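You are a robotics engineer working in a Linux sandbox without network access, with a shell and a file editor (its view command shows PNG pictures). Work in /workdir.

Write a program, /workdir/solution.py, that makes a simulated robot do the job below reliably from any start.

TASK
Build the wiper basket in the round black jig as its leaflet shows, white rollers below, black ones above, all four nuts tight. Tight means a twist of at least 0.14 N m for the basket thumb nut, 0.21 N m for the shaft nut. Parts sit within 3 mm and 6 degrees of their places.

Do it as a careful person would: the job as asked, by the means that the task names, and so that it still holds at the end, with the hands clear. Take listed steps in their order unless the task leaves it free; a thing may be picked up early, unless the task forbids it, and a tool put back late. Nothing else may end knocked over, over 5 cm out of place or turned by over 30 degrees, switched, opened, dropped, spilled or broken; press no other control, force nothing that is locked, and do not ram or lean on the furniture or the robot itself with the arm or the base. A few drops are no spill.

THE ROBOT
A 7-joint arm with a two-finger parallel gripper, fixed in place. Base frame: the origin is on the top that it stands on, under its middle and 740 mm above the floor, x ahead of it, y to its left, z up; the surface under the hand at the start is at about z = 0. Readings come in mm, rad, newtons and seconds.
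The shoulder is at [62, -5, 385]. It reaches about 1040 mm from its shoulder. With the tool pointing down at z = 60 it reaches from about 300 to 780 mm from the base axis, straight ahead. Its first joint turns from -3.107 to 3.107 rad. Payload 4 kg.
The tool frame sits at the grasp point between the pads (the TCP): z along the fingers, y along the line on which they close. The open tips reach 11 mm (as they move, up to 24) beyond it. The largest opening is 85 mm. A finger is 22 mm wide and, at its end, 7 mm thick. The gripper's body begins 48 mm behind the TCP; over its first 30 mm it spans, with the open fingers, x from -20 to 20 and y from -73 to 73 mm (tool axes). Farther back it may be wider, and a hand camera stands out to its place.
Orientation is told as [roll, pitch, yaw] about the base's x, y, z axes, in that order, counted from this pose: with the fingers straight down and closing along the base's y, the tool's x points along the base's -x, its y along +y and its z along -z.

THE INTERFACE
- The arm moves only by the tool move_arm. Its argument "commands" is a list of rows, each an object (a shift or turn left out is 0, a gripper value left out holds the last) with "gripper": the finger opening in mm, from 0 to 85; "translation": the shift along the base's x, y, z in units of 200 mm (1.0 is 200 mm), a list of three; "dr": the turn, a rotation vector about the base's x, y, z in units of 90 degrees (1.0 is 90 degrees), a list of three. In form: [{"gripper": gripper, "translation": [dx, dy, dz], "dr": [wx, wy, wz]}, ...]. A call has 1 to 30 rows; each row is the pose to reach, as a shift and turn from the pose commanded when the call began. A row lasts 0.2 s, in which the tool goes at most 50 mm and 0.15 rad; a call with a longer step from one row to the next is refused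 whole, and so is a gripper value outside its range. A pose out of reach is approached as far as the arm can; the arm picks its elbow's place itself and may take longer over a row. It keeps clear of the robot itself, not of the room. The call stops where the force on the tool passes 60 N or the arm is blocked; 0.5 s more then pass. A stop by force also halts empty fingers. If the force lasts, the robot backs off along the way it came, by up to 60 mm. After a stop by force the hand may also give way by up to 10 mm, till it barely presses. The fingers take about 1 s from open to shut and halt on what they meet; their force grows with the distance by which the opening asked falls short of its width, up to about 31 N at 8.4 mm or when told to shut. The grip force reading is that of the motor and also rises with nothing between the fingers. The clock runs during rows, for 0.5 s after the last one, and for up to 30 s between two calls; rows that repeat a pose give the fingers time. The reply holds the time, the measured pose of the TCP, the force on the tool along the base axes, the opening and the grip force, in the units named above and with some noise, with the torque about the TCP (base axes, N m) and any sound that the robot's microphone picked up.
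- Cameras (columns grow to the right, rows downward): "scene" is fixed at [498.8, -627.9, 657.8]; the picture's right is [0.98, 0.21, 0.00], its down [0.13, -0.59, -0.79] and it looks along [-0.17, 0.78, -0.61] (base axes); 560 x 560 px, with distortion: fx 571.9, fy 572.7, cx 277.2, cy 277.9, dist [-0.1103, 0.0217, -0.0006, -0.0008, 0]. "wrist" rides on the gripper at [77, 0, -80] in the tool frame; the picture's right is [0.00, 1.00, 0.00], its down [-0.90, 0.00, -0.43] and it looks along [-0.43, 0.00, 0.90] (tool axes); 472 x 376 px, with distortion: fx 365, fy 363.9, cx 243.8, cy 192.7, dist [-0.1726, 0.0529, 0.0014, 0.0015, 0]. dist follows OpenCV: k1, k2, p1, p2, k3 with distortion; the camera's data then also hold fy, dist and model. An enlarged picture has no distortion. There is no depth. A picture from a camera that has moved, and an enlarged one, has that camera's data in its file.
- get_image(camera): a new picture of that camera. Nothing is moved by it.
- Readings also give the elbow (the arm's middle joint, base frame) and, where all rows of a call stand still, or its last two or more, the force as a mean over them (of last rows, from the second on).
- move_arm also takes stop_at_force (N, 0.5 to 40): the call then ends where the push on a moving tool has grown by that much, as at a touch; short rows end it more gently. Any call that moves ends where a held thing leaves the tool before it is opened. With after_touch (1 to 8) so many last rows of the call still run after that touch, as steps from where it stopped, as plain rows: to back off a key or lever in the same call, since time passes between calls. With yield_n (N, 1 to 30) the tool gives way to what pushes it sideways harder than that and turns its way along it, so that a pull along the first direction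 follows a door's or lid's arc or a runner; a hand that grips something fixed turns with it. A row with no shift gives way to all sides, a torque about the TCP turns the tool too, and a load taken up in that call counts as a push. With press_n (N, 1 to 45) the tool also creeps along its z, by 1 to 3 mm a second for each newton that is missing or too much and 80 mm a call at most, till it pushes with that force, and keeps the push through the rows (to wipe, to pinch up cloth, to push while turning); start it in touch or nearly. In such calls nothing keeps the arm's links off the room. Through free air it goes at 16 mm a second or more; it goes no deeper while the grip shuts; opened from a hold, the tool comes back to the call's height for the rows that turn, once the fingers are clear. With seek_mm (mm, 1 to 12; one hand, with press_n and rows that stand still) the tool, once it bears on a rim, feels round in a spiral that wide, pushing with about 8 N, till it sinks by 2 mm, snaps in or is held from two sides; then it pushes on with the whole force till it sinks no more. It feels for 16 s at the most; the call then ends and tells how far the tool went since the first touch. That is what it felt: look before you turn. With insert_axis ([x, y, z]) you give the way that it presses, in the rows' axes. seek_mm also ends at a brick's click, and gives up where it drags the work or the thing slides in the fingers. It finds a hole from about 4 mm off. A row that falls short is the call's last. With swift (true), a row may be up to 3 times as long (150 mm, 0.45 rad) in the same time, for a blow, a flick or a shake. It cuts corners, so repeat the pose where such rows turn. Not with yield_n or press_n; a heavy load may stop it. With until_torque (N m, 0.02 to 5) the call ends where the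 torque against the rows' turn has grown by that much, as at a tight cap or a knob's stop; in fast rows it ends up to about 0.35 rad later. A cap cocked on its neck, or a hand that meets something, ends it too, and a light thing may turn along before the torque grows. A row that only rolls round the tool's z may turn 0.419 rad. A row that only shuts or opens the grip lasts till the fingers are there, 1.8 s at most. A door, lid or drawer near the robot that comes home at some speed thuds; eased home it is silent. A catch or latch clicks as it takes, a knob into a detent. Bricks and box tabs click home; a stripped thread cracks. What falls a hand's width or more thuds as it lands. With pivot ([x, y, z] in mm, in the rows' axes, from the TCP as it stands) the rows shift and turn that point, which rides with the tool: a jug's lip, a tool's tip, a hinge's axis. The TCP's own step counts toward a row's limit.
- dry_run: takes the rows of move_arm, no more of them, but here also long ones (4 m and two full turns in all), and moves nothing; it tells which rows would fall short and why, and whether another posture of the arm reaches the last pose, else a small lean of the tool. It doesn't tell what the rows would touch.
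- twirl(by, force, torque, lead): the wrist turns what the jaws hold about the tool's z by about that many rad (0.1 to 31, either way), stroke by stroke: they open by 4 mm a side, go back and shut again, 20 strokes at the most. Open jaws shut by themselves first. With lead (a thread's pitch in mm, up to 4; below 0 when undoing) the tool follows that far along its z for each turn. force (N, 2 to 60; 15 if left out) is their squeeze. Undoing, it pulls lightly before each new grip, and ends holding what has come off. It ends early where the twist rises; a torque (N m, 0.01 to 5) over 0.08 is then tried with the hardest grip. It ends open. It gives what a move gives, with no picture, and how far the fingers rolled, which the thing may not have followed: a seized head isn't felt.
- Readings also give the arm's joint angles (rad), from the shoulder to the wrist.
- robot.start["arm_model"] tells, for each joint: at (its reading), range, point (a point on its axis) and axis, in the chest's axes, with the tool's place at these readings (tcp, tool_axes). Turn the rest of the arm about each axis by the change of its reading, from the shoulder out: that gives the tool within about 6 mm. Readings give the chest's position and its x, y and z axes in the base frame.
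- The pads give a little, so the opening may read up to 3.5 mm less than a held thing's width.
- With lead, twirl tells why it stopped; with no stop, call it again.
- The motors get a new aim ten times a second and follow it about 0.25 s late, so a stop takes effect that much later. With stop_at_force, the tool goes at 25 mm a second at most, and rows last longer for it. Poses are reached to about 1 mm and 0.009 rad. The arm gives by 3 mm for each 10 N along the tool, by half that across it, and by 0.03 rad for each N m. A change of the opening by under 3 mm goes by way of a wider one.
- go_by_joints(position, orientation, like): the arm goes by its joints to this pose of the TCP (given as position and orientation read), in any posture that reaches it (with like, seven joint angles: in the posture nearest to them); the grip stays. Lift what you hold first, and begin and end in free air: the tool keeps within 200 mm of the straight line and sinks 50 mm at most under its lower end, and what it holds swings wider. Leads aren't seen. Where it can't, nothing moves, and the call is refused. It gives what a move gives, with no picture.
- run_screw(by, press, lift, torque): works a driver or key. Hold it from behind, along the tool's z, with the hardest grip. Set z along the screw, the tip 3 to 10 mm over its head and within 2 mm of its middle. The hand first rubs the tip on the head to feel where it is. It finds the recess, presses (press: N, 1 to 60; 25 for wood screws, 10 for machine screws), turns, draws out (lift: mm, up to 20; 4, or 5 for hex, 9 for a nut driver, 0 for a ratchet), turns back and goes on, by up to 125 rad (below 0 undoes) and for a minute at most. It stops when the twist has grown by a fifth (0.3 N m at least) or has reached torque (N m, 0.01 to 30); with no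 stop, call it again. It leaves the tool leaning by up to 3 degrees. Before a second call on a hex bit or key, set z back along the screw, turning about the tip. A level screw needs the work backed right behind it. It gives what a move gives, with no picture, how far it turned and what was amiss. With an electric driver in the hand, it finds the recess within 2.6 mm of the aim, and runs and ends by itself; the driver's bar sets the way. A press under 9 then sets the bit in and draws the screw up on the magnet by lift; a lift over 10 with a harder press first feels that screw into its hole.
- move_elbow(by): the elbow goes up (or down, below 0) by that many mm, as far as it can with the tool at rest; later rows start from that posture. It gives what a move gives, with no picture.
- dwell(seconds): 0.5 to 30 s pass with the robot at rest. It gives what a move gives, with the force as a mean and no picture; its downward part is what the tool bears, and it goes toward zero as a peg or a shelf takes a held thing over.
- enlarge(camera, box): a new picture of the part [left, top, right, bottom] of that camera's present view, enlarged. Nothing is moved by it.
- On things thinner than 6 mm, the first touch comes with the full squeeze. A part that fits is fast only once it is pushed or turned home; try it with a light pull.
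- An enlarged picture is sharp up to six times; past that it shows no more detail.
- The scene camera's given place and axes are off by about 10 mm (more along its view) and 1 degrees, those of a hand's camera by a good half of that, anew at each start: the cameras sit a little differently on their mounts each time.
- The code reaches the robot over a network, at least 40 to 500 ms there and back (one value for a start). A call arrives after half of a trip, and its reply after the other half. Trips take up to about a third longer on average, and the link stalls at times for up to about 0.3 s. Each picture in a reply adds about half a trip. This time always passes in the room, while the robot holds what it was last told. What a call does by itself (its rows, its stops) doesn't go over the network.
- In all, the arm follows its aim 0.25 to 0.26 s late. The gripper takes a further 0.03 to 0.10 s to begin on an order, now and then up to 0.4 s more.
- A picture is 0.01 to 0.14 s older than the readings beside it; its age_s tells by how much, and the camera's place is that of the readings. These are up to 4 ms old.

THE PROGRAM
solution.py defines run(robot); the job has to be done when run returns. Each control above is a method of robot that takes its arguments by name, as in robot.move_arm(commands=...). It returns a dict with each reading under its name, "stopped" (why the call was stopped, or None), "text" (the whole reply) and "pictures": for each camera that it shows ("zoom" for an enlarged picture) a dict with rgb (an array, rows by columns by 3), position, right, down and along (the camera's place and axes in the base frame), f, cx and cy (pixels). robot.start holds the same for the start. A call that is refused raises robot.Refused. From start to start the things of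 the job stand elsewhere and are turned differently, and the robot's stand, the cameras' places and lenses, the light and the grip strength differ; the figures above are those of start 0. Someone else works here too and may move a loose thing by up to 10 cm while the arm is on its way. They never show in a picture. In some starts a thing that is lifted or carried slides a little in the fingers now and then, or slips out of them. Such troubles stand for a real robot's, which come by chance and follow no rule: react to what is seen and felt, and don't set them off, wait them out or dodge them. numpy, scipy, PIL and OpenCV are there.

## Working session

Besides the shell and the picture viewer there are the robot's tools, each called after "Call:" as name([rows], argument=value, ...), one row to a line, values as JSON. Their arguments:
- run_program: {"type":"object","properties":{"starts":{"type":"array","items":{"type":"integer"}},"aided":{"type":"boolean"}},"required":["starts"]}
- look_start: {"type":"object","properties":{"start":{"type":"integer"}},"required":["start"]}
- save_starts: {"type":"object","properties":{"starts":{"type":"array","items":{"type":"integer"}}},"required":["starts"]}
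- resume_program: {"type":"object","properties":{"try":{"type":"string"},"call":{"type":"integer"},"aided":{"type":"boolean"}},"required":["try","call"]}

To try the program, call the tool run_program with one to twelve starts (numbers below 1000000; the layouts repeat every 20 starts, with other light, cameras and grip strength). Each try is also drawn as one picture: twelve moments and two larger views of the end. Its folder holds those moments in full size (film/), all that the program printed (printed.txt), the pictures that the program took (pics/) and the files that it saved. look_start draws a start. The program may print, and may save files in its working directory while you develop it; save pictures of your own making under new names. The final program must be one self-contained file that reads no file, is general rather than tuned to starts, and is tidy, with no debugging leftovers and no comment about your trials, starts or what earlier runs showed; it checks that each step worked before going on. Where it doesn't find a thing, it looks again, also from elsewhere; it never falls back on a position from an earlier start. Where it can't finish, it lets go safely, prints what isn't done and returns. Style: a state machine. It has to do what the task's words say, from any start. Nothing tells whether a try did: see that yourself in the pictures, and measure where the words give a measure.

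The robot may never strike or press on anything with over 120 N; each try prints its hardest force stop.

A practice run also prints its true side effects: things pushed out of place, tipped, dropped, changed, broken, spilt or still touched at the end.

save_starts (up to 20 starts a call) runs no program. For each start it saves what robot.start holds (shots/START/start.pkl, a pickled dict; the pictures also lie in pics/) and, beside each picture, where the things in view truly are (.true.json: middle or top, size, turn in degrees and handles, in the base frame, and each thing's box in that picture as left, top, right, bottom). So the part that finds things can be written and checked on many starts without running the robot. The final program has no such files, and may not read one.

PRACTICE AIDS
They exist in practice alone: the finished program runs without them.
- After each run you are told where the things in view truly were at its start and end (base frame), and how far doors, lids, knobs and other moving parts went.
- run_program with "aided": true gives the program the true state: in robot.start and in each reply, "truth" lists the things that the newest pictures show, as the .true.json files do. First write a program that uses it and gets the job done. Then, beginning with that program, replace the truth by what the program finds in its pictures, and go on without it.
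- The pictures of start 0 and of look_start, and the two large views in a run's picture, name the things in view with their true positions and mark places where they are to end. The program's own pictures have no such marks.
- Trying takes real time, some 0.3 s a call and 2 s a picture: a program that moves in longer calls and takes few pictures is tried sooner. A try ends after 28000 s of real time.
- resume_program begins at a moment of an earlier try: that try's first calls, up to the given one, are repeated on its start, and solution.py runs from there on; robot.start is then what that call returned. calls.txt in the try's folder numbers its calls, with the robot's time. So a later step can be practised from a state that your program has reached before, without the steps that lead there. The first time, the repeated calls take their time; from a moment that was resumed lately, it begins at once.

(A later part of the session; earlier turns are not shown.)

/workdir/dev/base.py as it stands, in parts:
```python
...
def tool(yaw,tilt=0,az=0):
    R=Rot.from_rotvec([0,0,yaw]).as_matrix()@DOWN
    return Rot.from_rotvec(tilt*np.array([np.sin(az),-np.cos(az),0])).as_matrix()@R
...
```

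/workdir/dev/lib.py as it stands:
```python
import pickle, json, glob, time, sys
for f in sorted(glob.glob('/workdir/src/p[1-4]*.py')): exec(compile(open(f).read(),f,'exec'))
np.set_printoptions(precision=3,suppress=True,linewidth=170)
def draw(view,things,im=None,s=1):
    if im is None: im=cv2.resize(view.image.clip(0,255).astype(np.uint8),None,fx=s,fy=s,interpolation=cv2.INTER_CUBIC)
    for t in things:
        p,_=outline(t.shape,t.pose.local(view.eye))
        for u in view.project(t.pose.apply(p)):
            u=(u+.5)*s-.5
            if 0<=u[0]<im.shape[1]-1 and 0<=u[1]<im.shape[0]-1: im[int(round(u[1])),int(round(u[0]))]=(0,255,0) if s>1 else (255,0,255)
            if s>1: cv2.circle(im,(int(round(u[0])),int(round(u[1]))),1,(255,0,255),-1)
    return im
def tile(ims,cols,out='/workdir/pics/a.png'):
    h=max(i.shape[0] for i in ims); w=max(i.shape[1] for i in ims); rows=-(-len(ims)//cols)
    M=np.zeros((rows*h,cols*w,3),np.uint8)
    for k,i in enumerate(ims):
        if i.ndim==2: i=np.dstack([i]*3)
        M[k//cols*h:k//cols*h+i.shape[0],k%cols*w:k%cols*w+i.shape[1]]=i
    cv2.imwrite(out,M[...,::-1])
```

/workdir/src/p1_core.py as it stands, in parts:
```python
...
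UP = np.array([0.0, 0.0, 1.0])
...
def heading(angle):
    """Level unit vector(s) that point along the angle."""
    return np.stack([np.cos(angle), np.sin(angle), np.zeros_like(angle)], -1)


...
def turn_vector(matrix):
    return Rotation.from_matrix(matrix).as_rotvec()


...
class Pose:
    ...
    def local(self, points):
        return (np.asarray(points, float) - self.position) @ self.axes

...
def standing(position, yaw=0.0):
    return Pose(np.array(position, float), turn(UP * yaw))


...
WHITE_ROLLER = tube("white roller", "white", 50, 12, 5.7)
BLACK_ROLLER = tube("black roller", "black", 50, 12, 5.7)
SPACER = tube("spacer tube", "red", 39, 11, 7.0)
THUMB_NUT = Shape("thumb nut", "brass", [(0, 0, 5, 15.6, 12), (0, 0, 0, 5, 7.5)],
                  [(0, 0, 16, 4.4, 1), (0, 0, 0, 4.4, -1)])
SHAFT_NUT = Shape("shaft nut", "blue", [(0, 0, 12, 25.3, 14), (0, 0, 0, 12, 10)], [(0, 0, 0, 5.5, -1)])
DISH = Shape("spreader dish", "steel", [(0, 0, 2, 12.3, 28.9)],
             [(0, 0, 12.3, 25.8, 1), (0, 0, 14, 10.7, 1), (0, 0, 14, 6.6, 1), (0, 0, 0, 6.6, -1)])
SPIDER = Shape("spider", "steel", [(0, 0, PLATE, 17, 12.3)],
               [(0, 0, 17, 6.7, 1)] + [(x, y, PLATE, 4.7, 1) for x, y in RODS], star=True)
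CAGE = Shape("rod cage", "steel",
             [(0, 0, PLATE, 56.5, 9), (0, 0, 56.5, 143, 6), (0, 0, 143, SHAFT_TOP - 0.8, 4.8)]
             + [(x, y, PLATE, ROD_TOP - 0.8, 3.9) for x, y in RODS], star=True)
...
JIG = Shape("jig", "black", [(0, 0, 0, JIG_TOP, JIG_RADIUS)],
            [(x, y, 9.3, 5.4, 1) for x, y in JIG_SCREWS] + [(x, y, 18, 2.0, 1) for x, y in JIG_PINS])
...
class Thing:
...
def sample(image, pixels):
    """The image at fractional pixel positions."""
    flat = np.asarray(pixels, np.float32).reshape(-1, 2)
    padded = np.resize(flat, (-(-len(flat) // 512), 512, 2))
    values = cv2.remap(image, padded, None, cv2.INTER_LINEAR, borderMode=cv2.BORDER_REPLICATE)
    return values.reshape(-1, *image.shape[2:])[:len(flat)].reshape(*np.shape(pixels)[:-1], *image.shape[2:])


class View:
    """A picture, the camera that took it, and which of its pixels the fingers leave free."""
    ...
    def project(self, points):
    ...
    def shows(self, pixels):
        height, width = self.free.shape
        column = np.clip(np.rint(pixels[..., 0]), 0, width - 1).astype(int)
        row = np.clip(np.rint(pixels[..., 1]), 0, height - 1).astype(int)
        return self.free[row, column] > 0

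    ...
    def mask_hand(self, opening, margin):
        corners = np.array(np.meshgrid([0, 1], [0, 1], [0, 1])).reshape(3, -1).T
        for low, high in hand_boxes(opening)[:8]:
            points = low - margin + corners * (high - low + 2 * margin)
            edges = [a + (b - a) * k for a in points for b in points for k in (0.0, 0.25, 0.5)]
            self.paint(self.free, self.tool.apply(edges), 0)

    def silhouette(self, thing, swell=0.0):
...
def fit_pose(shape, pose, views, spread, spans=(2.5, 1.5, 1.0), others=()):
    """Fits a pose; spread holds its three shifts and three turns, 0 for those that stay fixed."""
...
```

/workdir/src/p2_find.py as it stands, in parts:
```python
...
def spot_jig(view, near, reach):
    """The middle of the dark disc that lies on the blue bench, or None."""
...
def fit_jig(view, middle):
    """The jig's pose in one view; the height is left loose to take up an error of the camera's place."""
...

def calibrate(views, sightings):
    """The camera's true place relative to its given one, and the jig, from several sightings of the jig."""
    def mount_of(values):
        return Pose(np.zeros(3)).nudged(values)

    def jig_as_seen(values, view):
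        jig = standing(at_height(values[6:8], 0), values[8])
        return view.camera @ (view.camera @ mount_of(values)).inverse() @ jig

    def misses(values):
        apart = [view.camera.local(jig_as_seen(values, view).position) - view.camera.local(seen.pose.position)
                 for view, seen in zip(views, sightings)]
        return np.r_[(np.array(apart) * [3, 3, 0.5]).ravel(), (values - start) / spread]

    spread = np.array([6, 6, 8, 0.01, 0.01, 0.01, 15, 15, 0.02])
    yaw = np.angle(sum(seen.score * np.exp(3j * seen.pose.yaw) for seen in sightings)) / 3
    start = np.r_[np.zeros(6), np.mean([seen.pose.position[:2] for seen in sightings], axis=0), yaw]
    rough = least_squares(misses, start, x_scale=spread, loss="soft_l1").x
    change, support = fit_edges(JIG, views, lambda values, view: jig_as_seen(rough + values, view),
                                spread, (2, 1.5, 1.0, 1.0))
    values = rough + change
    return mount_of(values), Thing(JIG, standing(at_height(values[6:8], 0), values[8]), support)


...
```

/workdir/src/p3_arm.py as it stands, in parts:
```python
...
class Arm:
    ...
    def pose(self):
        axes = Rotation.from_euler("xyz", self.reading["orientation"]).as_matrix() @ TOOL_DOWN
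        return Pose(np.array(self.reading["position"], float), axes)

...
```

Call:
run_program(starts=[0,1,2,3], aided=true)

```text
start 0: the program ran to its end; ended at 60 s after 36 calls; force stops 0; side effects: none; picture: runs/009_start0/film.png
truly, at the start (base frame, mm): rod cage middle [170.0, 320.0, 77.0], turned 156.0 degrees; steel spider middle [181.0, 107.0, 9.0], turned 130.0 degrees; steel spider middle [284.0, 219.0, 9.0], turned -77.0 degrees; white wiper roller middle [581.0, -160.0, 25.0], turned 26.0 degrees; white wiper roller middle [448.0, -87.0, 25.0], turned 50.0 degrees; white wiper roller middle [352.0, -225.0, 25.0], turned 58.0 degrees; black wiper roller middle [412.0, -19.0, 25.0], turned 111.0 degrees; black wiper roller middle [643.0, 23.0, 25.0], turned -17.0 degrees; black wiper roller middle [398.0, 132.0, 25.0], turned -124.0 degrees; spacer tube middle [435.0, 76.0, 19.0], turned 40.0 degrees; spreader dish middle [451.0, 172.0, 7.0], turned 120.0 degrees; basket thumb nut middle [333.0, 132.0, 8.0], turned -61.0 degrees; basket thumb nut middle [407.0, -139.0, 8.0], turned -140.0 degrees; basket thumb nut middle [324.0, -124.0, 8.0], turned 166.0 degrees; shaft nut middle [281.0, -77.0, 13.0], turned -34.0 degrees; roller peg stand middle [562.0, -25.0, 11.0], turned -45.0 degrees
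truly, at the end (base frame, mm): rod cage middle [170.0, 320.0, 77.0], turned 156.0 degrees; steel spider middle [181.0, 107.0, 9.0], turned 130.0 degrees; steel spider middle [284.0, 219.0, 9.0], turned -77.0 degrees; white wiper roller middle [581.0, -160.0, 25.0], turned 26.0 degrees; white wiper roller middle [448.0, -87.0, 25.0], turned 50.0 degrees; white wiper roller middle [352.0, -225.0, 25.0], turned 58.0 degrees; black wiper roller middle [412.0, -19.0, 25.0], turned 111.0 degrees; black wiper roller middle [643.0, 23.0, 25.0], turned -17.0 degrees; black wiper roller middle [398.0, 132.0, 25.0], turned -124.0 degrees; spacer tube middle [435.0, 76.0, 19.0], turned 40.0 degrees; spreader dish middle [451.0, 172.0, 7.0], turned 120.0 degrees; basket thumb nut middle [333.0, 132.0, 8.0], turned -61.0 degrees; basket thumb nut middle [407.0, -139.0, 8.0], turned -140.0 degrees; basket thumb nut middle [324.0, -124.0, 8.0], turned 166.0 degrees; shaft nut middle [281.0, -77.0, 13.0], turned -34.0 degrees; roller peg stand middle [562.0, -25.0, 11.0], turned -45.0 degrees
[0.035, 0.283, 0.199, 1.752, -0.061, 1.114, 0.066]
[0.035, 0.283, 0.199, 1.752, -0.061, 1.114, 0.066]
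inner 10.1 9 [0.869, 0.216, -0.4, 1.915, 0.126, 0.862, -0.124] [-0.7  1.1 -0.1]
inner 12.5 12 [0.532, 0.199, -0.188, 1.92, 0.045, 0.859, -0.04] [ 0.7 -0.1 -0.1]
inner 15.6 15 [0.22, 0.183, 0.03, 1.934, -0.014, 0.85, 0.017] [-1.2  0.4  0.2]
inner 17.8 18 [-0.091, 0.188, 0.25, 1.932, -0.068, 0.859, 0.072] [ 0.6  0.  -0.3]
inner 20.1 21 [-0.361, 0.194, 0.527, 1.946, -0.147, 0.86, 0.157] [-0.8  0.7 -0.3]
outer 23.4 25 [-1.189, 0.161, -0.534, 2.45, -0.265, -0.311, 0.286] [-0.   0.2  0. ]
outer 26.7 28 [-0.859, 0.178, -0.679, 2.447, -0.4, -0.323, 0.428] [-0.3 -0.1  0.2]
outer 29.1 31 [-0.49, 0.195, -0.768, 2.442, -0.45, -0.326, 0.485] [ 0.3 -1.  -0.1]
outer 31.6 33 [-0.136, 0.22, -0.892, 2.449, -0.545, -0.36, 0.585] [-0.7 -1.7  0.3]
outer 34.1 36 [0.223, 0.253, -1.014, 2.442, -0.667, -0.382, 0.712] [-0.4 -0.9  0.6]
jig 40.8 43 [0.403, 0.028, 0.216, 2.1, -0.007, 1.016, 0.017] [-0.8 -0.7  0.4]
jig 44.3 46 [0.445, 0.384, 0.361, 2.358, -0.314, 0.436, -1.122] [ 0.6 -0.7 -0.7]
jig 47.8 50 [0.148, 0.389, -0.061, 2.316, 0.063, 0.438, -0.061] [ 0.5 -0.3  0.2]
jig 51.2 53 [-0.15, 0.424, -0.487, 2.335, 0.45, 0.464, 0.995] [ 0.1 -0.2  0.3]
jig 52.7 56 [0.003, 0.616, -0.185, 2.402, 0.684, 0.169, 0.867] [-1.5  0.1  0.2]
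jig 56.2 59 [0.199, 0.599, 0.007, 2.447, -0.04, 0.098, 0.047] [ 0.3 -0.7 -0.4]
jig 59.7 63 [0.405, 0.607, 0.211, 2.414, -0.766, 0.175, -0.778] [-0.2 -0.1 -0.2]

start 1: the program ran to its end; ended at 67 s after 35 calls; force stops 0; side effects: none; picture: runs/009_start1/film.png
truly, at the start (base frame, mm): rod cage middle [794.0, 239.0, 77.0], turned -157.0 degrees; steel spider middle [675.0, 352.0, 9.0], turned 12.0 degrees; steel spider middle [719.0, 121.0, 9.0], turned -141.0 degrees; white wiper roller middle [328.0, -110.0, 25.0], turned -51.0 degrees; white wiper roller middle [576.0, 171.0, 33.0], turned -61.0 degrees; white wiper roller middle [263.0, 183.0, 25.0], turned -52.0 degrees; black wiper roller middle [497.0, 130.0, 33.0], turned -162.0 degrees; black wiper roller middle [625.0, 116.0, 12.0], turned -119.0 degrees; black wiper roller middle [430.0, 1.0, 25.0], turned 82.0 degrees; spacer tube middle [387.0, 176.0, 19.0], turned -90.0 degrees; spreader dish middle [646.0, 38.0, 7.0], turned -117.0 degrees; basket thumb nut middle [352.0, 220.0, 8.0], turned -110.0 degrees; basket thumb nut middle [422.0, 211.0, 8.0], turned -166.0 degrees; basket thumb nut middle [510.0, 71.0, 8.0], turned -50.0 degrees; shaft nut middle [353.0, -42.0, 13.0], turned 143.0 degrees; roller peg stand middle [470.0, -67.0, 11.0], turned -135.0 degrees
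truly, at the end (base frame, mm): rod cage middle [794.0, 239.0, 77.0], turned -157.0 degrees; steel spider middle [675.0, 352.0, 9.0], turned 12.0 degrees; steel spider middle [719.0, 121.0, 9.0], turned -141.0 degrees; white wiper roller middle [328.0, -110.0, 25.0], turned -51.0 degrees; white wiper roller middle [576.0, 171.0, 33.0], turned -61.0 degrees; white wiper roller middle [263.0, 183.0, 25.0], turned -52.0 degrees; black wiper roller middle [497.0, 130.0, 33.0], turned -162.0 degrees; black wiper roller middle [625.0, 116.0, 12.0], turned -119.0 degrees; black wiper roller middle [430.0, 1.0, 25.0], turned 82.0 degrees; spacer tube middle [387.0, 176.0, 19.0], turned -90.0 degrees; spreader dish middle [646.0, 38.0, 7.0], turned -117.0 degrees; basket thumb nut middle [352.0, 220.0, 8.0], turned -110.0 degrees; basket thumb nut middle [422.0, 211.0, 8.0], turned -166.0 degrees; basket thumb nut middle [510.0, 71.0, 8.0], turned -50.0 degrees; shaft nut middle [353.0, -42.0, 13.0], turned 143.0 degrees; roller peg stand middle [470.0, -67.0, 11.0], turned -135.0 degrees
[0.307, 0.286, -0.093, 1.744, 0.026, 1.11, -0.023]
[0.307, 0.286, -0.093, 1.744, 0.026, 1.11, -0.023]
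inner 8.2 8 [0.855, 0.227, -0.473, 1.906, 0.147, 0.871, -0.141] [1.9 1.1 0.6]
inner 11.2 11 [0.531, 0.202, -0.267, 1.918, 0.068, 0.859, -0.073] [-2.1  1.9  0.4]
inner 14.1 14 [0.211, 0.194, -0.045, 1.93, 0.009, 0.848, 0.0] [ 0.4 -0.2 -2.1]
inner 17.2 17 [-0.099, 0.19, 0.178, 1.923, -0.049, 0.86, 0.054] [ 2.1 -1.7  1. ]
inner 20.2 20 [-0.417, 0.195, 0.4, 1.927, -0.112, 0.869, 0.126] [ 0.2 -3.4  1.3]
outer 23.9 24 [-1.063, 0.159, -0.461, 2.443, -0.264, -0.302, 0.276] [ 1.  -2.1 -0.4]
outer 27.0 27 [-0.703, 0.175, -0.567, 2.452, -0.332, -0.33, 0.353] [ 0.7 -1.4 -1.6]
outer 30.1 30 [-0.358, 0.199, -0.696, 2.438, -0.447, -0.339, 0.476] [ 3.6  0.1 -1.9]
outer 33.3 33 [-0.03, 0.206, -0.841, 2.433, -0.557, -0.333, 0.583] [-0.1  2.2  1.8]
outer 36.4 36 [0.321, 0.241, -0.963, 2.438, -0.632, -0.37, 0.674] [-0.2  0.8  0.9]
jig 43.4 42 [0.585, 0.555, 0.553, 1.424, -0.3, 1.244, 0.257] [ 0.5 -0.7 -1.1]
jig 47.5 45 [0.71, 0.834, 0.813, 1.625, -0.696, 0.998, -0.908] [0.4 0.5 0.1]
jig 51.6 49 [0.52, 0.757, 0.442, 1.585, -0.389, 0.888, 0.325] [ 0.2 -0.2 -1.1]
jig 55.8 53 [0.295, 0.712, 0.033, 1.604, -0.026, 0.827, 1.508] [ 0.8 -0.   0.3]
jig 57.9 56 [0.246, 0.829, 0.037, 1.655, -0.042, 0.66, 1.569] [-1.4 -0.9  0.4]
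jig 62.0 60 [0.513, 0.84, 0.417, 1.716, -0.496, 0.693, 0.428] [ 0.1 -0.6  0.6]
jig 66.2 64 [0.742, 0.96, 0.778, 1.672, -0.845, 0.878, -0.846] [ 0.6 -0.1 -0.9]

start 2: the program ran to its end; ended at 29 s after 21 calls; force stops 0; side effects: none; picture: runs/009_start2/film.png
truly, at the start (base frame, mm): rod cage middle [346.0, 770.0, 77.0], turned -167.0 degrees; steel spider middle [208.0, 623.0, 9.0], turned 137.0 degrees; steel spider middle [402.0, 591.0, 9.0], turned 31.0 degrees; white wiper roller middle [307.0, 396.0, 12.0], turned -165.0 degrees; white wiper roller middle [249.0, 355.0, 25.0], turned -42.0 degrees; white wiper roller middle [221.0, 199.0, 25.0], turned -119.0 degrees; black wiper roller middle [290.0, 292.0, 25.0], turned 56.0 degrees; black wiper roller middle [271.0, 399.0, 12.0], turned -17.0 degrees; black wiper roller middle [120.0, 351.0, 25.0], turned -37.0 degrees; spacer tube middle [171.0, 214.0, 19.0], turned -2.0 degrees; spreader dish middle [417.0, 464.0, 7.0], turned -82.0 degrees; basket thumb nut middle [467.0, 353.0, 8.0], turned 19.0 degrees; basket thumb nut middle [395.0, 175.0, 8.0], turned -172.0 degrees; basket thumb nut middle [163.0, 469.0, 8.0], turned 24.0 degrees; shaft nut middle [412.0, 393.0, 13.0], turned -22.0 degrees
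truly, at the end (base frame, mm): rod cage middle [346.0, 770.0, 77.0], turned -167.0 degrees; steel spider middle [208.0, 623.0, 9.0], turned 137.0 degrees; steel spider middle [402.0, 591.0, 9.0], turned 31.0 degrees; white wiper roller middle [307.0, 396.0, 12.0], turned -165.0 degrees; white wiper roller middle [249.0, 355.0, 25.0], turned -42.0 degrees; white wiper roller middle [221.0, 199.0, 25.0], turned -119.0 degrees; black wiper roller middle [290.0, 292.0, 25.0], turned 56.0 degrees; black wiper roller middle [271.0, 399.0, 12.0], turned -17.0 degrees; black wiper roller middle [120.0, 351.0, 25.0], turned -37.0 degrees; spacer tube middle [171.0, 214.0, 19.0], turned -2.0 degrees; spreader dish middle [417.0, 464.0, 7.0], turned -82.0 degrees; basket thumb nut middle [467.0, 353.0, 8.0], turned 19.0 degrees; basket thumb nut middle [395.0, 175.0, 8.0], turned -172.0 degrees; basket thumb nut middle [163.0, 469.0, 8.0], turned 24.0 degrees; shaft nut middle [412.0, 393.0, 13.0], turned -22.0 degrees
[1.449, 0.312, -0.403, 1.737, 0.133, 1.119, -0.134]
[1.449, 0.312, -0.403, 1.737, 0.133, 1.119, -0.131]
inner 7.2 7 [1.239, 0.442, -1.223, 1.902, 0.564, 0.983, -0.555] [-0.  -0.4 -0.4]
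inner 9.2 10 [0.756, 0.408, -1.171, 1.908, 0.518, 0.953, -0.51] [-0.2 -0.6 -0.6]
inner 11.3 12 [0.312, 0.361, -1.065, 1.902, 0.44, 0.927, -0.433] [0.2 0.1 0.3]
inner 13.2 16 [-0.117, 0.316, -0.935, 1.906, 0.353, 0.901, -0.34] [ 0.4 -1.5 -0.4]
inner 15.1 18 [-0.496, 0.278, -0.773, 1.908, 0.274, 0.878, -0.269] [ 0.6  0.5 -0.8]
outer 18.5 22 [0.293, 0.126, 0.07, 2.463, 0.024, -0.295, -0.024] [ 0.5 -0.2  0.1]
outer 20.6 24 [0.59, 0.129, -0.106, 2.456, -0.084, -0.29, 0.084] [0.2 0.3 0.3]
outer 22.8 27 [0.88, 0.136, -0.283, 2.456, -0.171, -0.297, 0.176] [-0.4 -0.4  0.6]
outer 25.0 30 [1.162, 0.15, -0.459, 2.449, -0.239, -0.298, 0.257] [-0.4 -0.3  0. ]
SETBACK the arm did not get there (it fell short) time: 29.3
position: [-69.8, 431.0, 329.4]
orientation: [0.006, 0.852, -1.278]
contact_force: [1.4, 0.9, -0.2]
wrist_torque: [0.0, -0.01, 0.0]
grip_width: 85.4
grip_force: 0.1
joint angles: [0.792, 0.628, -1.525, 2.442, -1.112, -0.815, 1.232]
elbow: [238.4, 163.0, 726.4]
out of reach, approached as far as the arm can: row 5 (row 5: the arm would meet the robot's body; short by 19.0 mm and 0.035 rad)
joints allow a turn about the tool's z of: [4.189, 0.0]
chest position: [0.2, 0.0, 384.7]
chest axes: [[1.0, 0.0, 0.0], [0.0, 1.0, 0.0], [0.0, 0.0, 1.0]]

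start 3: the program ran to its end; ended at 60 s after 36 calls; force stops 0; side effects: none; picture: runs/009_start3/film.png
truly, at the start (base frame, mm): rod cage middle [702.0, 237.0, 77.0], turned -59.0 degrees; steel spider middle [527.0, 361.0, 9.0], turned -141.0 degrees; steel spider middle [617.0, 108.0, 9.0], turned 101.0 degrees; white wiper roller middle [269.0, -173.0, 25.0], turned -70.0 degrees; white wiper roller middle [198.0, -3.0, 25.0], turned 163.0 degrees; white wiper roller middle [423.0, 123.0, 33.0], turned -102.0 degrees; black wiper roller middle [474.0, 148.0, 33.0], turned -152.0 degrees; black wiper roller middle [221.0, 222.0, 25.0], turned -131.0 degrees; black wiper roller middle [317.0, 28.0, 25.0], turned -139.0 degrees; spacer tube middle [455.0, -8.0, 19.0], turned 75.0 degrees; spreader dish middle [533.0, 7.0, 7.0], turned -48.0 degrees; basket thumb nut middle [344.0, 267.0, 8.0], turned -12.0 degrees; basket thumb nut middle [337.0, -22.0, 8.0], turned -47.0 degrees; basket thumb nut middle [539.0, 246.0, 8.0], turned 112.0 degrees; shaft nut middle [334.0, 81.0, 13.0], turned 43.0 degrees; wiper basket leaflet middle [674.0, -114.0, 133.0], turned -134.0 degrees
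truly, at the end (base frame, mm): rod cage middle [702.0, 237.0, 77.0], turned -59.0 degrees; steel spider middle [527.0, 361.0, 9.0], turned -141.0 degrees; steel spider middle [617.0, 108.0, 9.0], turned 101.0 degrees; white wiper roller middle [269.0, -173.0, 25.0], turned -70.0 degrees; white wiper roller middle [198.0, -3.0, 25.0], turned 163.0 degrees; white wiper roller middle [423.0, 123.0, 33.0], turned -102.0 degrees; black wiper roller middle [474.0, 148.0, 33.0], turned -152.0 degrees; black wiper roller middle [221.0, 222.0, 25.0], turned -131.0 degrees; black wiper roller middle [317.0, 28.0, 25.0], turned -139.0 degrees; spreader dish middle [533.0, 7.0, 7.0], turned -48.0 degrees; basket thumb nut middle [344.0, 267.0, 8.0], turned -12.0 degrees; basket thumb nut middle [337.0, -22.0, 8.0], turned -47.0 degrees; basket thumb nut middle [539.0, 246.0, 8.0], turned 112.0 degrees; shaft nut middle [334.0, 81.0, 13.0], turned 43.0 degrees; roller peg stand middle [364.0, -102.0, 11.0], turned -135.0 degrees; wiper basket leaflet middle [674.0, -114.0, 133.0], turned -134.0 degrees
[0.049, 0.283, 0.18, 1.754, -0.056, 1.11, 0.065]
[0.049, 0.283, 0.18, 1.754, -0.056, 1.11, 0.065]
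inner 10.8 10 [0.942, 0.22, -0.457, 1.915, 0.141, 0.862, -0.136] [-0.4 -0.2 -0.2]
inner 13.2 12 [0.613, 0.204, -0.246, 1.92, 0.072, 0.853, -0.066] [ 1.2  0.3 -0.9]
inner 15.6 15 [0.293, 0.19, -0.03, 1.929, 0.005, 0.85, 0.0] [ 1.2 -0.5 -0.4]
inner 17.9 18 [-0.019, 0.185, 0.188, 1.939, -0.051, 0.848, 0.058] [-0.5  0.2 -1.5]
inner 20.4 21 [-0.291, 0.201, 0.471, 1.936, -0.134, 0.866, 0.148] [ 0.1 -2.8 -1.4]
outer 23.5 24 [-1.0, 0.161, -0.469, 2.452, -0.26, -0.318, 0.276] [ 0.4 -0.6 -1. ]
outer 26.0 27 [-0.658, 0.166, -0.585, 2.454, -0.314, -0.325, 0.337] [-0.8 -1.3  0.2]
outer 28.8 30 [-0.325, 0.185, -0.724, 2.443, -0.44, -0.328, 0.466] [ 1.1 -1.6  1.2]
outer 31.3 33 [0.01, 0.222, -0.864, 2.443, -0.529, -0.358, 0.567] [ 1.2 -0.2 -0.3]
outer 33.9 36 [0.393, 0.243, -0.96, 2.447, -0.627, -0.38, 0.668] [-0.5 -1.8 -1.1]
jig 40.5 41 [0.675, 0.311, 0.468, 1.777, -0.157, 1.094, 0.168] [-0.2 -1.  -0.8]
jig 44.0 44 [0.789, 0.628, 0.707, 1.984, -0.592, 0.75, -0.904] [0.6 0.8 0.1]
jig 47.6 47 [0.532, 0.571, 0.293, 1.944, -0.251, 0.665, 0.241] [ 0.7  0.9 -0.7]
jig 51.1 51 [0.257, 0.552, -0.126, 1.969, 0.115, 0.628, 1.37] [ 0.1 -0.4  0. ]
jig 52.6 53 [0.211, 0.709, -0.101, 2.011, 0.159, 0.431, 1.393] [ 0.9 -0.2 -0.3]
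jig 56.4 57 [0.506, 0.695, 0.257, 2.079, -0.419, 0.414, 0.403] [ 0.   0.3 -0.8]
jig 59.9 60 [0.813, 0.787, 0.663, 2.039, -0.859, 0.614, -0.731] [-0.  -0.2 -0.2]
```

```bash
cd /workdir; ls runs
```

```text
002_start19
003_start19
004_start19
005_start19
006_start19
007_start19
008_start19
009_start0
009_start1
009_start2
009_start3
```

```bash
cd /workdir && cat > dev/t3.py <<'E'
exec(open('dev/lib.py').read())
D=pickle.load(open(sys.argv[1]+'/log.pkl','rb'))
tile([l['pic']['rgb'] for l in D['log'][:12]],4)
E
python3 dev/t3.py runs/009_start1
```

```text
(no output)
```

View /workdir/pics/a.png

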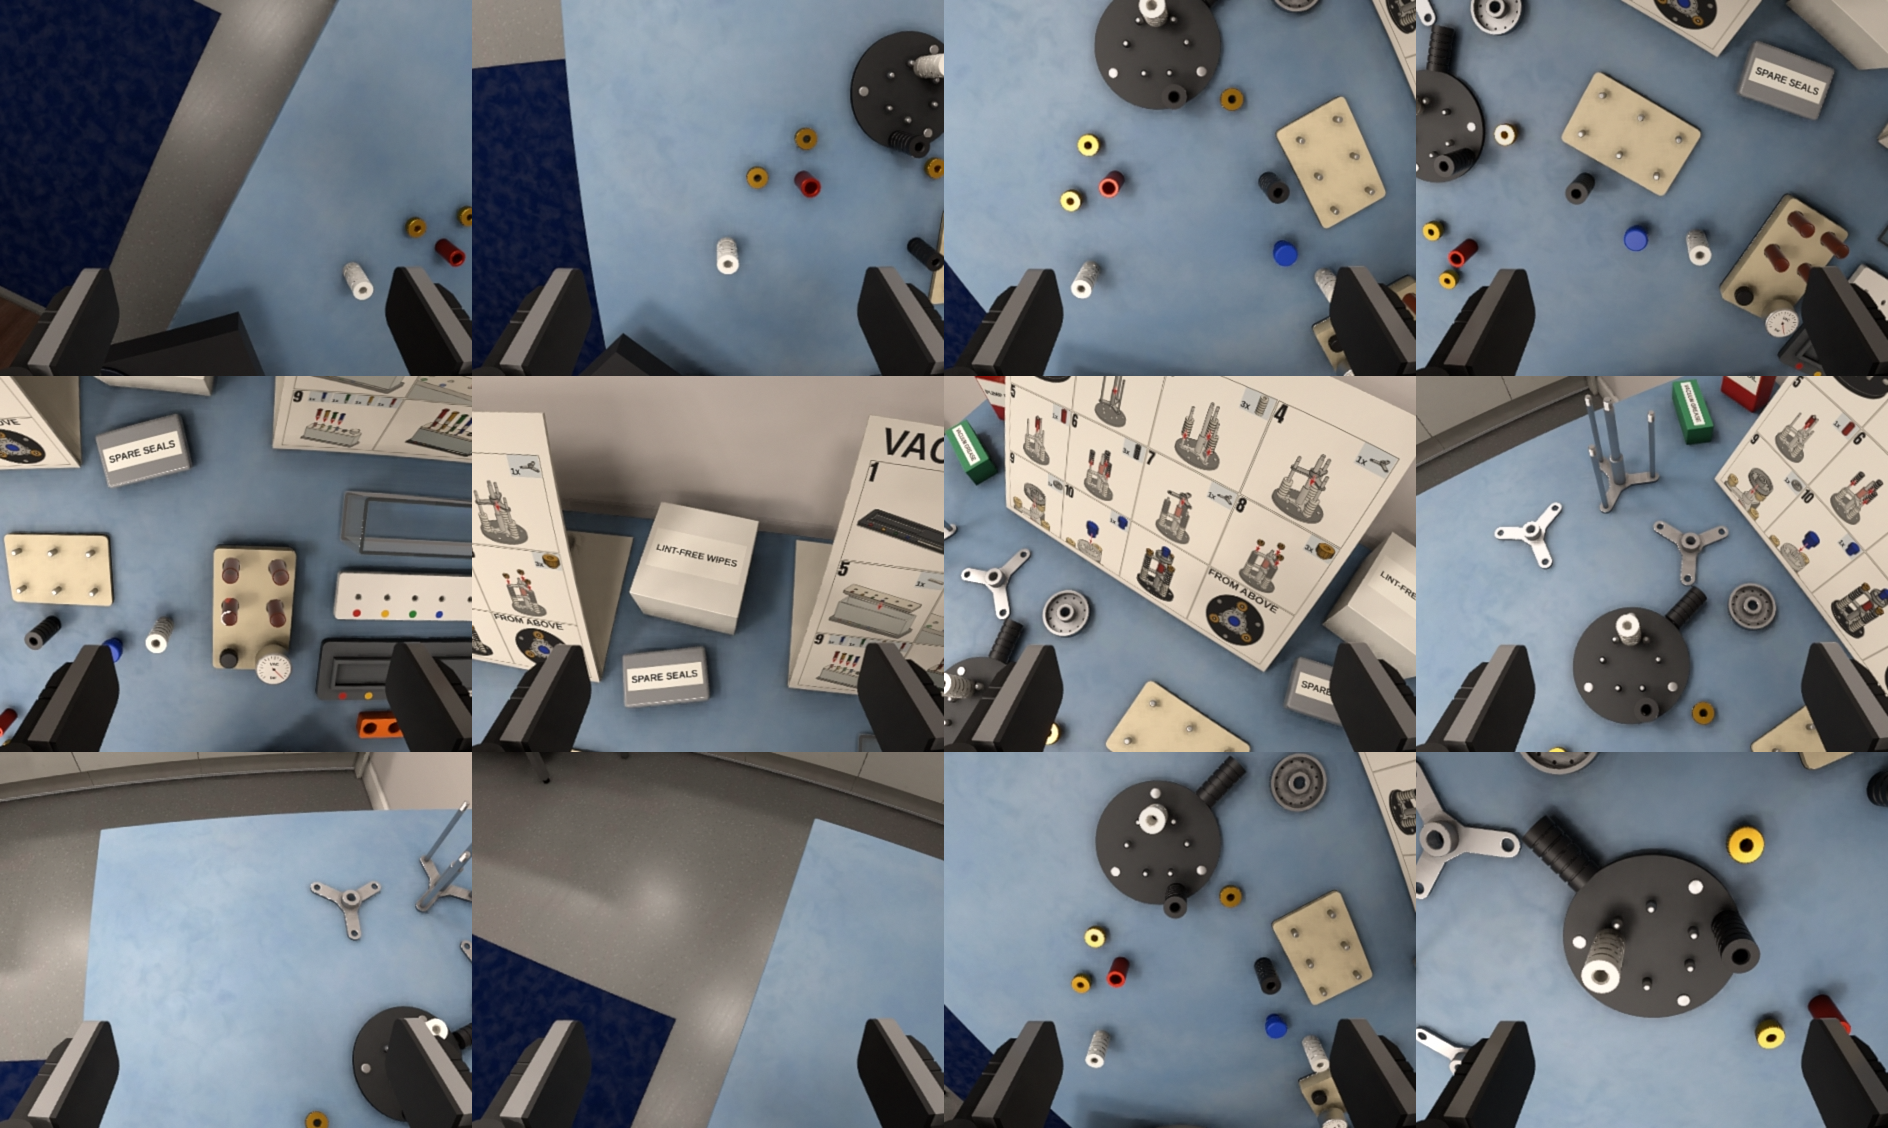

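```bash
cd /workdir && cat >> dev/lib.py <<'E'
NAMES={'rod cage':CAGE,'steel spider':SPIDER,'white wiper roller':WHITE_ROLLER,'black wiper roller':BLACK_ROLLER,'spacer tube':SPACER,'spreader dish':DISH,'basket thumb nut':THUMB_NUT,'shaft nut':SHAFT_NUT}
def true_things(T):
    out=[]
    for t in T:
        s=NAMES.get(t['name'])
        if s is None: continue
        c=np.array(t['centre'],float); yaw=np.radians(t['yaw'])
        if s.star: yaw+=np.pi/2; c=c-12*heading(yaw)
        th=Thing(s,standing(c-UP*s.height/2,yaw)); th.tilt=t['tilt']; out.append(th)
    return out
def load(run):
    D=pickle.load(open(run+'/log.pkl','rb')); V=[]
    for l in D['log']:
        v=View(l['pic']); v.tool=Pose(l['pos'],l['axes']); v.mask_hand(l['w'],5); v.tag=l['tag']; V.append(v)
    return D,V
E
cat > dev/t4.py <<'E'
exec(open('dev/lib.py').read())
for s in (0,1,3):
    D,V=load(f'runs/009_start{s}')
    J=[v for v in V if v.tag=='jig']
    S=[]
    for v in J:
        S.append(fit_jig(v,spot_jig(v,D['jig'],60))); x=S[-1]; print('  ',x.pose.position,round(x.pose.yaw,3),round(x.score,2), v.tool.local(v.eye))
    for sub in [range(7),[0,1,2,3],[0,4,5,6],[0,1,3]]:
        m,j=calibrate([J[i] for i in sub],[S[i] for i in sub]); print(m.position,turn_vector(m.axes)*1000,j.pose.position,np.degrees(j.pose.yaw),j.score)
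    m,j=calibrate(J,S)
    for v in V:
        v.camera=v.camera@m
        f=fit_pose(JIG,j.pose,[v],(3,3,0,0,0,.03),(4,2.5,1.5,1))
        if f.score>0: print('    ',v.tag,f.pose.position-j.pose.position,round(f.score,2))
E
python3 dev/t4.py
```

```text
   [337.557  45.603   3.905] 0.782 0.87 [ 77.702  -0.222 -80.5  ]
   [328.575  43.566   5.221] 0.786 0.92 [ 77.084  -0.23  -80.692]
   [336.952  45.153   3.717] 0.783 0.89 [ 77.192   0.017 -80.4  ]
   [336.61   54.347   5.04 ] 0.783 0.82 [ 76.467   0.591 -80.652]
   [337.065  54.383   5.177] 0.784 0.88 [ 76.59    0.417 -80.7  ]
   [337.709  45.142   5.42 ] 0.785 0.86 [ 77.207  -0.086 -80.855]
   [328.184  43.517   5.014] 0.787 0.92 [ 77.521  -0.126 -80.578]
[-6.294  1.425  6.549] [-1.786  5.16  -3.414] [332.253  49.271   0.   ] 45.22221108153317 0.8521418571472168
[-5.575  1.18   6.336] [-2.536  1.811  2.222] [332.196  49.274   0.   ] 44.83725508366208 0.8354920744895935
[-6.082  1.395  6.573] [-1.881  3.361  1.136] [332.216  49.286   0.   ] 44.95596175026076 0.869457483291626
[-5.681  1.223  6.543] [-2.292  2.083  2.443] [332.206  49.268   0.   ] 44.83410619077834 0.8486288189888
     inner [ 0.506 -0.337  0.   ] 0.82
     inner [ 0.029 -0.923  0.   ] 0.86
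     inner [-1.023 -0.861  0.   ] 0.89
     jig [0.034 0.015 0.   ] 0.83
     jig [-0.029  0.001  0.   ] 0.92
     jig [0.024 0.105 0.   ] 0.76
     jig [-0.004 -0.071  0.   ] 0.8
     jig [0.093 0.021 0.   ] 0.88
     jig [-0.16   0.125  0.   ] 0.91
     jig [-0.003 -0.123  0.   ] 0.91
   [547.786 162.38    4.986] 1.313 0.88 [ 77.223  -0.163 -80.946]
   [543.567 159.775   4.79 ] 1.315 0.73 [ 77.51   -0.539 -80.756]
   [547.678 161.709   5.449] 1.314 0.76 [ 76.913   0.251 -80.4  ]
   [545.421 166.09    5.112] 1.314 0.88 [ 76.742   0.258 -80.554]
   [545.714 166.145   5.139] 1.316 0.85 [ 76.903   0.105 -80.2  ]
   [547.702 161.674   5.322] 1.307 0.78 [ 77.101   0.477 -80.301]
   [543.468 159.887   4.845] 1.317 0.7 [ 77.318  -0.216 -80.255]
[-2.523 -0.032  5.734] [-1.826  2.948 -1.078] [544.228 162.951   0.   ] -44.62893367350468 0.7856369614601135
[-2.192 -0.319  5.751] [-2.741  1.404  1.553] [544.284 162.923   0.   ] -44.80863222645336 0.8129777908325195
[-2.385 -0.041  5.74 ] [-1.907  2.06   0.551] [544.333 162.987   0.   ] -44.726904166065836 0.7965549826622009
[-2.074 -0.383  5.733] [-2.922  1.177  1.089] [544.275 162.957   0.   ] -44.76013208230817 0.8164117932319641
     inner [1.496 1.136 0.   ] 0.86
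     inner [-0.237  0.688  0.   ] 0.87
     inner [-1.781  0.687  0.   ] 0.84
     outer [ 0.151 -1.282  0.   ] 0.84
     jig [0.086 0.027 0.   ] 0.87
     jig [-0.034  0.052  0.   ] 0.73
     jig [-0.    -0.184  0.   ] 0.76
     jig [-0.085 -0.075  0.   ] 0.87
     jig [-0.018  0.043  0.   ] 0.82
     jig [ 0.159 -0.03   0.   ] 0.78
     jig [0.102 0.157 0.   ] 0.71
   [428.75  127.525   2.114] 1.307 0.82 [ 77.157  -0.964 -80.553]
   [438.002 135.56    2.595] 1.298 0.79 [ 76.674  -0.778 -80.905]
   [430.908 127.85    2.898] 1.306 0.72 [ 77.185   0.287 -80.709]
   [437.477 120.714   2.491] 1.305 0.76 [ 77.749  -0.381 -80.955]
   [437.761 121.389   2.275] 1.306 0.72 [ 77.565  -0.007 -80.9  ]
   [431.619 128.232   2.412] 1.304 0.78 [ 77.28   -0.663 -80.615]
   [438.103 134.876   2.636] 1.302 0.82 [ 76.537  -0.752 -80.799]
[ 1.699 -3.895 -0.733] [12.979  3.645 -7.077] [438.283 128.103   0.   ] -44.870808669582246 0.8002169132232666
[ 2.826 -3.337 -0.862] [14.251 -1.097  0.581] [438.211 128.098   0.   ] -45.3372895472077 0.799504280090332
[ 2.067 -3.9   -0.719] [13.402  1.101 -1.128] [438.35  128.156   0.   ] -45.212862343345904 0.8173986673355103
[ 3.104 -3.22  -0.969] [14.606 -1.581 -0.765] [438.245 128.205   0.   ] -45.17569128640875 0.8272370100021362
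     inner [ 0.552 -0.095  0.   ] 0.73
     inner [-0.185 -0.172  0.   ] 0.82
     inner [-0.537 -0.184  0.   ] 0.8
     outer [ 0.004 -0.942  0.   ] 0.95
     jig [-0.105 -0.024  0.   ] 0.82
     jig [ 0.173 -0.027  0.   ] 0.82
     jig [ 0.095 -0.332  0.   ] 0.77
     jig [-0.224  0.213  0.   ] 0.83
     jig [ 0.044 -0.061  0.   ] 0.8
     jig [-0.005 -0.048  0.   ] 0.82
     jig [0.041 0.207 0.   ] 0.82
```

```bash
cd /workdir && python3 - <<'E'
s=open('src/p2_find.py').read()
s=s.replace('''def calibrate(views, sightings):
    """The camera's true place relative to its given one, and the jig, from several sightings of the jig."""''','''def calibrate(views, sightings):
    """The camera's true place relative to its given one, and the jig; sightings holds (view, jig as seen)."""''')
s=s.replace("for view, seen in zip(views, sightings)]","for view, seen in sightings]")
s=s.replace("for seen in sightings)) / 3","for _, seen in sightings)) / 3").replace("[seen.pose.position[:2] for seen in sightings]","[seen.pose.position[:2] for _, seen in sightings]")
s=s.replace("spread, (2, 1.5, 1.0, 1.0))","spread, (3, 2, 1.5, 1.0, 1.0))")
open('src/p2_find.py','w').write(s)
E
cat >> dev/lib.py <<'E'
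def prep(run):
    D,V=load(run); J=[v for v in V if v.tag=='jig'][:4]
    if J:
        S=[(v,fit_jig(v,spot_jig(v,D['jig'],60))) for v in J]
    else:
        S=[(v,fit_jig(v,spot_jig(v,D['jig'],60))) for v in V[2:3]]
    V=[v for v in V if v.tag!='jig']+J
    m,j=calibrate(V,S)
    for v in V: v.camera=v.camera@m
    return D,V,j,m
E
cat > dev/t4.py <<'E'
exec(open('dev/lib.py').read())
import collections
for s in (0,1,3):
    D,V,j,m=prep(f'runs/009_start{s}'); print(m.position,turn_vector(m.axes)*1000,j.pose.position,np.degrees(j.pose.yaw),j.score)
    print([ (fit_pose(JIG,j.pose,[v],(3,3,0,0,0,.03),(4,2.5,1.5,1)).pose.position-j.pose.position)[:2].round(1).tolist() for v in V])
    T=true_things(D['truth']); C=collections.defaultdict(list); B=[]
    for v in V:
        ring=j.pose.position+np.random.uniform(80,200,(400,1))*heading(np.random.uniform(0,7,400)); u=v.project(ring); ok=v.shows(u)
        if ok.sum()>50: B.append(np.median(sample(v.image,u[ok]),0))
        for t in T:
            if t.tilt>3 or t.shape.star: continue
            k=v.silhouette(t,-2)&(v.free>0)
            C[t.shape.name].append(v.image[k])
    B=np.array(B); b=np.median(B,0); print('bench',b,'\n',np.c_[np.log(B[:,2]/B[:,0]),np.log(B[:,1]/B[:,0]),B.mean(1)].T)
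    for n,c in C.items():
        c=np.vstack(c)+8; f=np.c_[np.log(c[:,2]/c[:,0])-np.log((b[2]+8)/(b[0]+8)),np.log(c[:,1]**2/c[:,0]/c[:,2])/2-np.log((b[1]+8)**2/(b[0]+8)/(b[2]+8))/2,np.log(c.mean(1)/(b.mean()+8))]
        print('%14s'%n,*[np.percentile(f[:,i],[10,50,90]).round(2) for i in range(3)])
E
python3 dev/t4.py
```

```text
[-5.706  1.503  6.291] [-1.386  2.588  0.273] [332.173  49.246   0.   ] 44.97297789766136 0.8557600975036621
[[0.0, 0.0], [-0.4, 0.1], [-0.0, -0.1], [-0.2, -0.1], [0.0, 0.0], [0.0, 0.0], [0.0, 0.0], [0.0, 0.0], [0.0, 0.0], [0.0, 0.0], [0.2, 0.1], [-0.0, -0.0], [0.1, 0.1], [0.1, -0.0]]
bench [114.68  128.176 145.043] 
 [[  0.227   0.215   0.225   0.231   0.299   0.231   0.239   0.253   0.247   0.268]
 [  0.104   0.097   0.106   0.11    0.143   0.108   0.113   0.127   0.117   0.125]
 [135.607 137.888 138.663 124.71  106.788 139.954 133.87  119.34  123.813 115.937]]
  white roller [-0.34 -0.3  -0.25] [-0.    0.01  0.01] [-0.26  0.2   0.56]
  black roller [-0.34 -0.25 -0.  ] [-0.04 -0.02 -0.  ] [-2.15 -1.22 -0.64]
   spacer tube [-2.13 -1.43 -0.89] [-0.66 -0.5  -0.38] [-2.17 -1.22 -0.62]
 spreader dish [-0.34 -0.3  -0.26] [-0.02 -0.01 -0.  ] [-0.78 -0.15  0.2 ]
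     thumb nut [-1.93 -1.63 -0.62] [0.13 0.42 0.52] [-1.16 -0.28  0.35]
     shaft nut [0.53 0.88 1.31] [-0.22 -0.21 -0.18] [-1.18 -0.33 -0.06]
[-2.108 -0.033  5.943] [-1.67   0.542  6.098] [544.467 162.924   0.   ] -45.04408906667733 0.8291175961494446
[[0.0, 0.0], [0.2, -0.1], [-0.1, 0.1], [-0.0, 0.1], [0.0, 0.0], [0.0, 0.0], [0.0, 0.0], [-0.1, 0.1], [0.0, 0.0], [0.0, 0.0], [0.2, -0.2], [-0.0, 0.0], [0.0, -0.2], [-0.0, -0.0]]
bench [126.288 139.657 154.718] 
 [[  0.274   0.233   0.169   0.191   0.181   0.21    0.246   0.175   0.255   0.216]
 [  0.148   0.12    0.089   0.102   0.083   0.111   0.13    0.094   0.135   0.106]
 [131.125 144.936 135.827 151.175 144.564 163.322 133.99  155.682 134.198 119.378]]
  white roller [-0.39 -0.29 -0.25] [0.01 0.01 0.02] [-0.46  0.17  0.54]
  black roller [-0.32 -0.28 -0.07] [-0.03 -0.01  0.01] [-2.3  -1.42 -0.69]
   spacer tube [-2.06 -1.48 -0.77] [-0.72 -0.52 -0.33] [-1.78 -1.31 -0.58]
 spreader dish [-0.35 -0.32 -0.27] [-0.01 -0.    0.  ] [-1.12 -0.55 -0.06]
     thumb nut [-1.98 -1.58 -0.69] [0.15 0.39 0.51] [-1.22 -0.48  0.34]
     shaft nut [0.51 1.22 1.5 ] [-0.2  -0.17 -0.14] [-1.18 -0.52 -0.16]
[ 2.151 -3.215 -0.786] [14.756  1.961 -4.753] [438.238 128.093   0.   ] -44.96428185422606 0.8023265600204468
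[[0.0, 0.0], [0.1, -0.1], [-0.1, 0.0], [0.1, 0.1], [0.0, 0.0], [0.0, 0.0], [0.0, 0.0], [-0.0, -0.2], [0.0, 0.0], [0.0, 0.0], [0.0, 0.0], [0.1, 0.2], [-0.0, -0.4], [-0.1, 0.1]]
bench [131.374 138.621 150.691] 
 [[  0.165   0.171   0.065   0.109   0.189   0.115   0.219   0.192]
 [  0.075   0.069   0.013   0.033   0.094   0.047   0.09    0.089]
 [141.246 144.89  158.902 139.211 126.783 154.694 126.918 121.443]]
  white roller [-0.4  -0.33 -0.23] [-0.    0.01  0.04] [-0.54  0.16  0.51]
  black roller [-0.34 -0.27 -0.06] [-0.05 -0.02 -0.01] [-2.22 -1.44 -0.84]
   spacer tube [-2.12 -1.59 -0.89] [-0.76 -0.55 -0.38] [-1.88 -1.47 -0.76]
 spreader dish [-0.37 -0.33 -0.22] [-0.02 -0.01 -0.  ] [-1.05 -0.48  0.33]
     thumb nut [-1.98 -1.61 -0.89] [0.24 0.42 0.52] [-1.19 -0.37  0.22]
     shaft nut [0.86 1.18 1.39] [-0.22 -0.19 -0.15] [-1.1  -0.47 -0.28]
```

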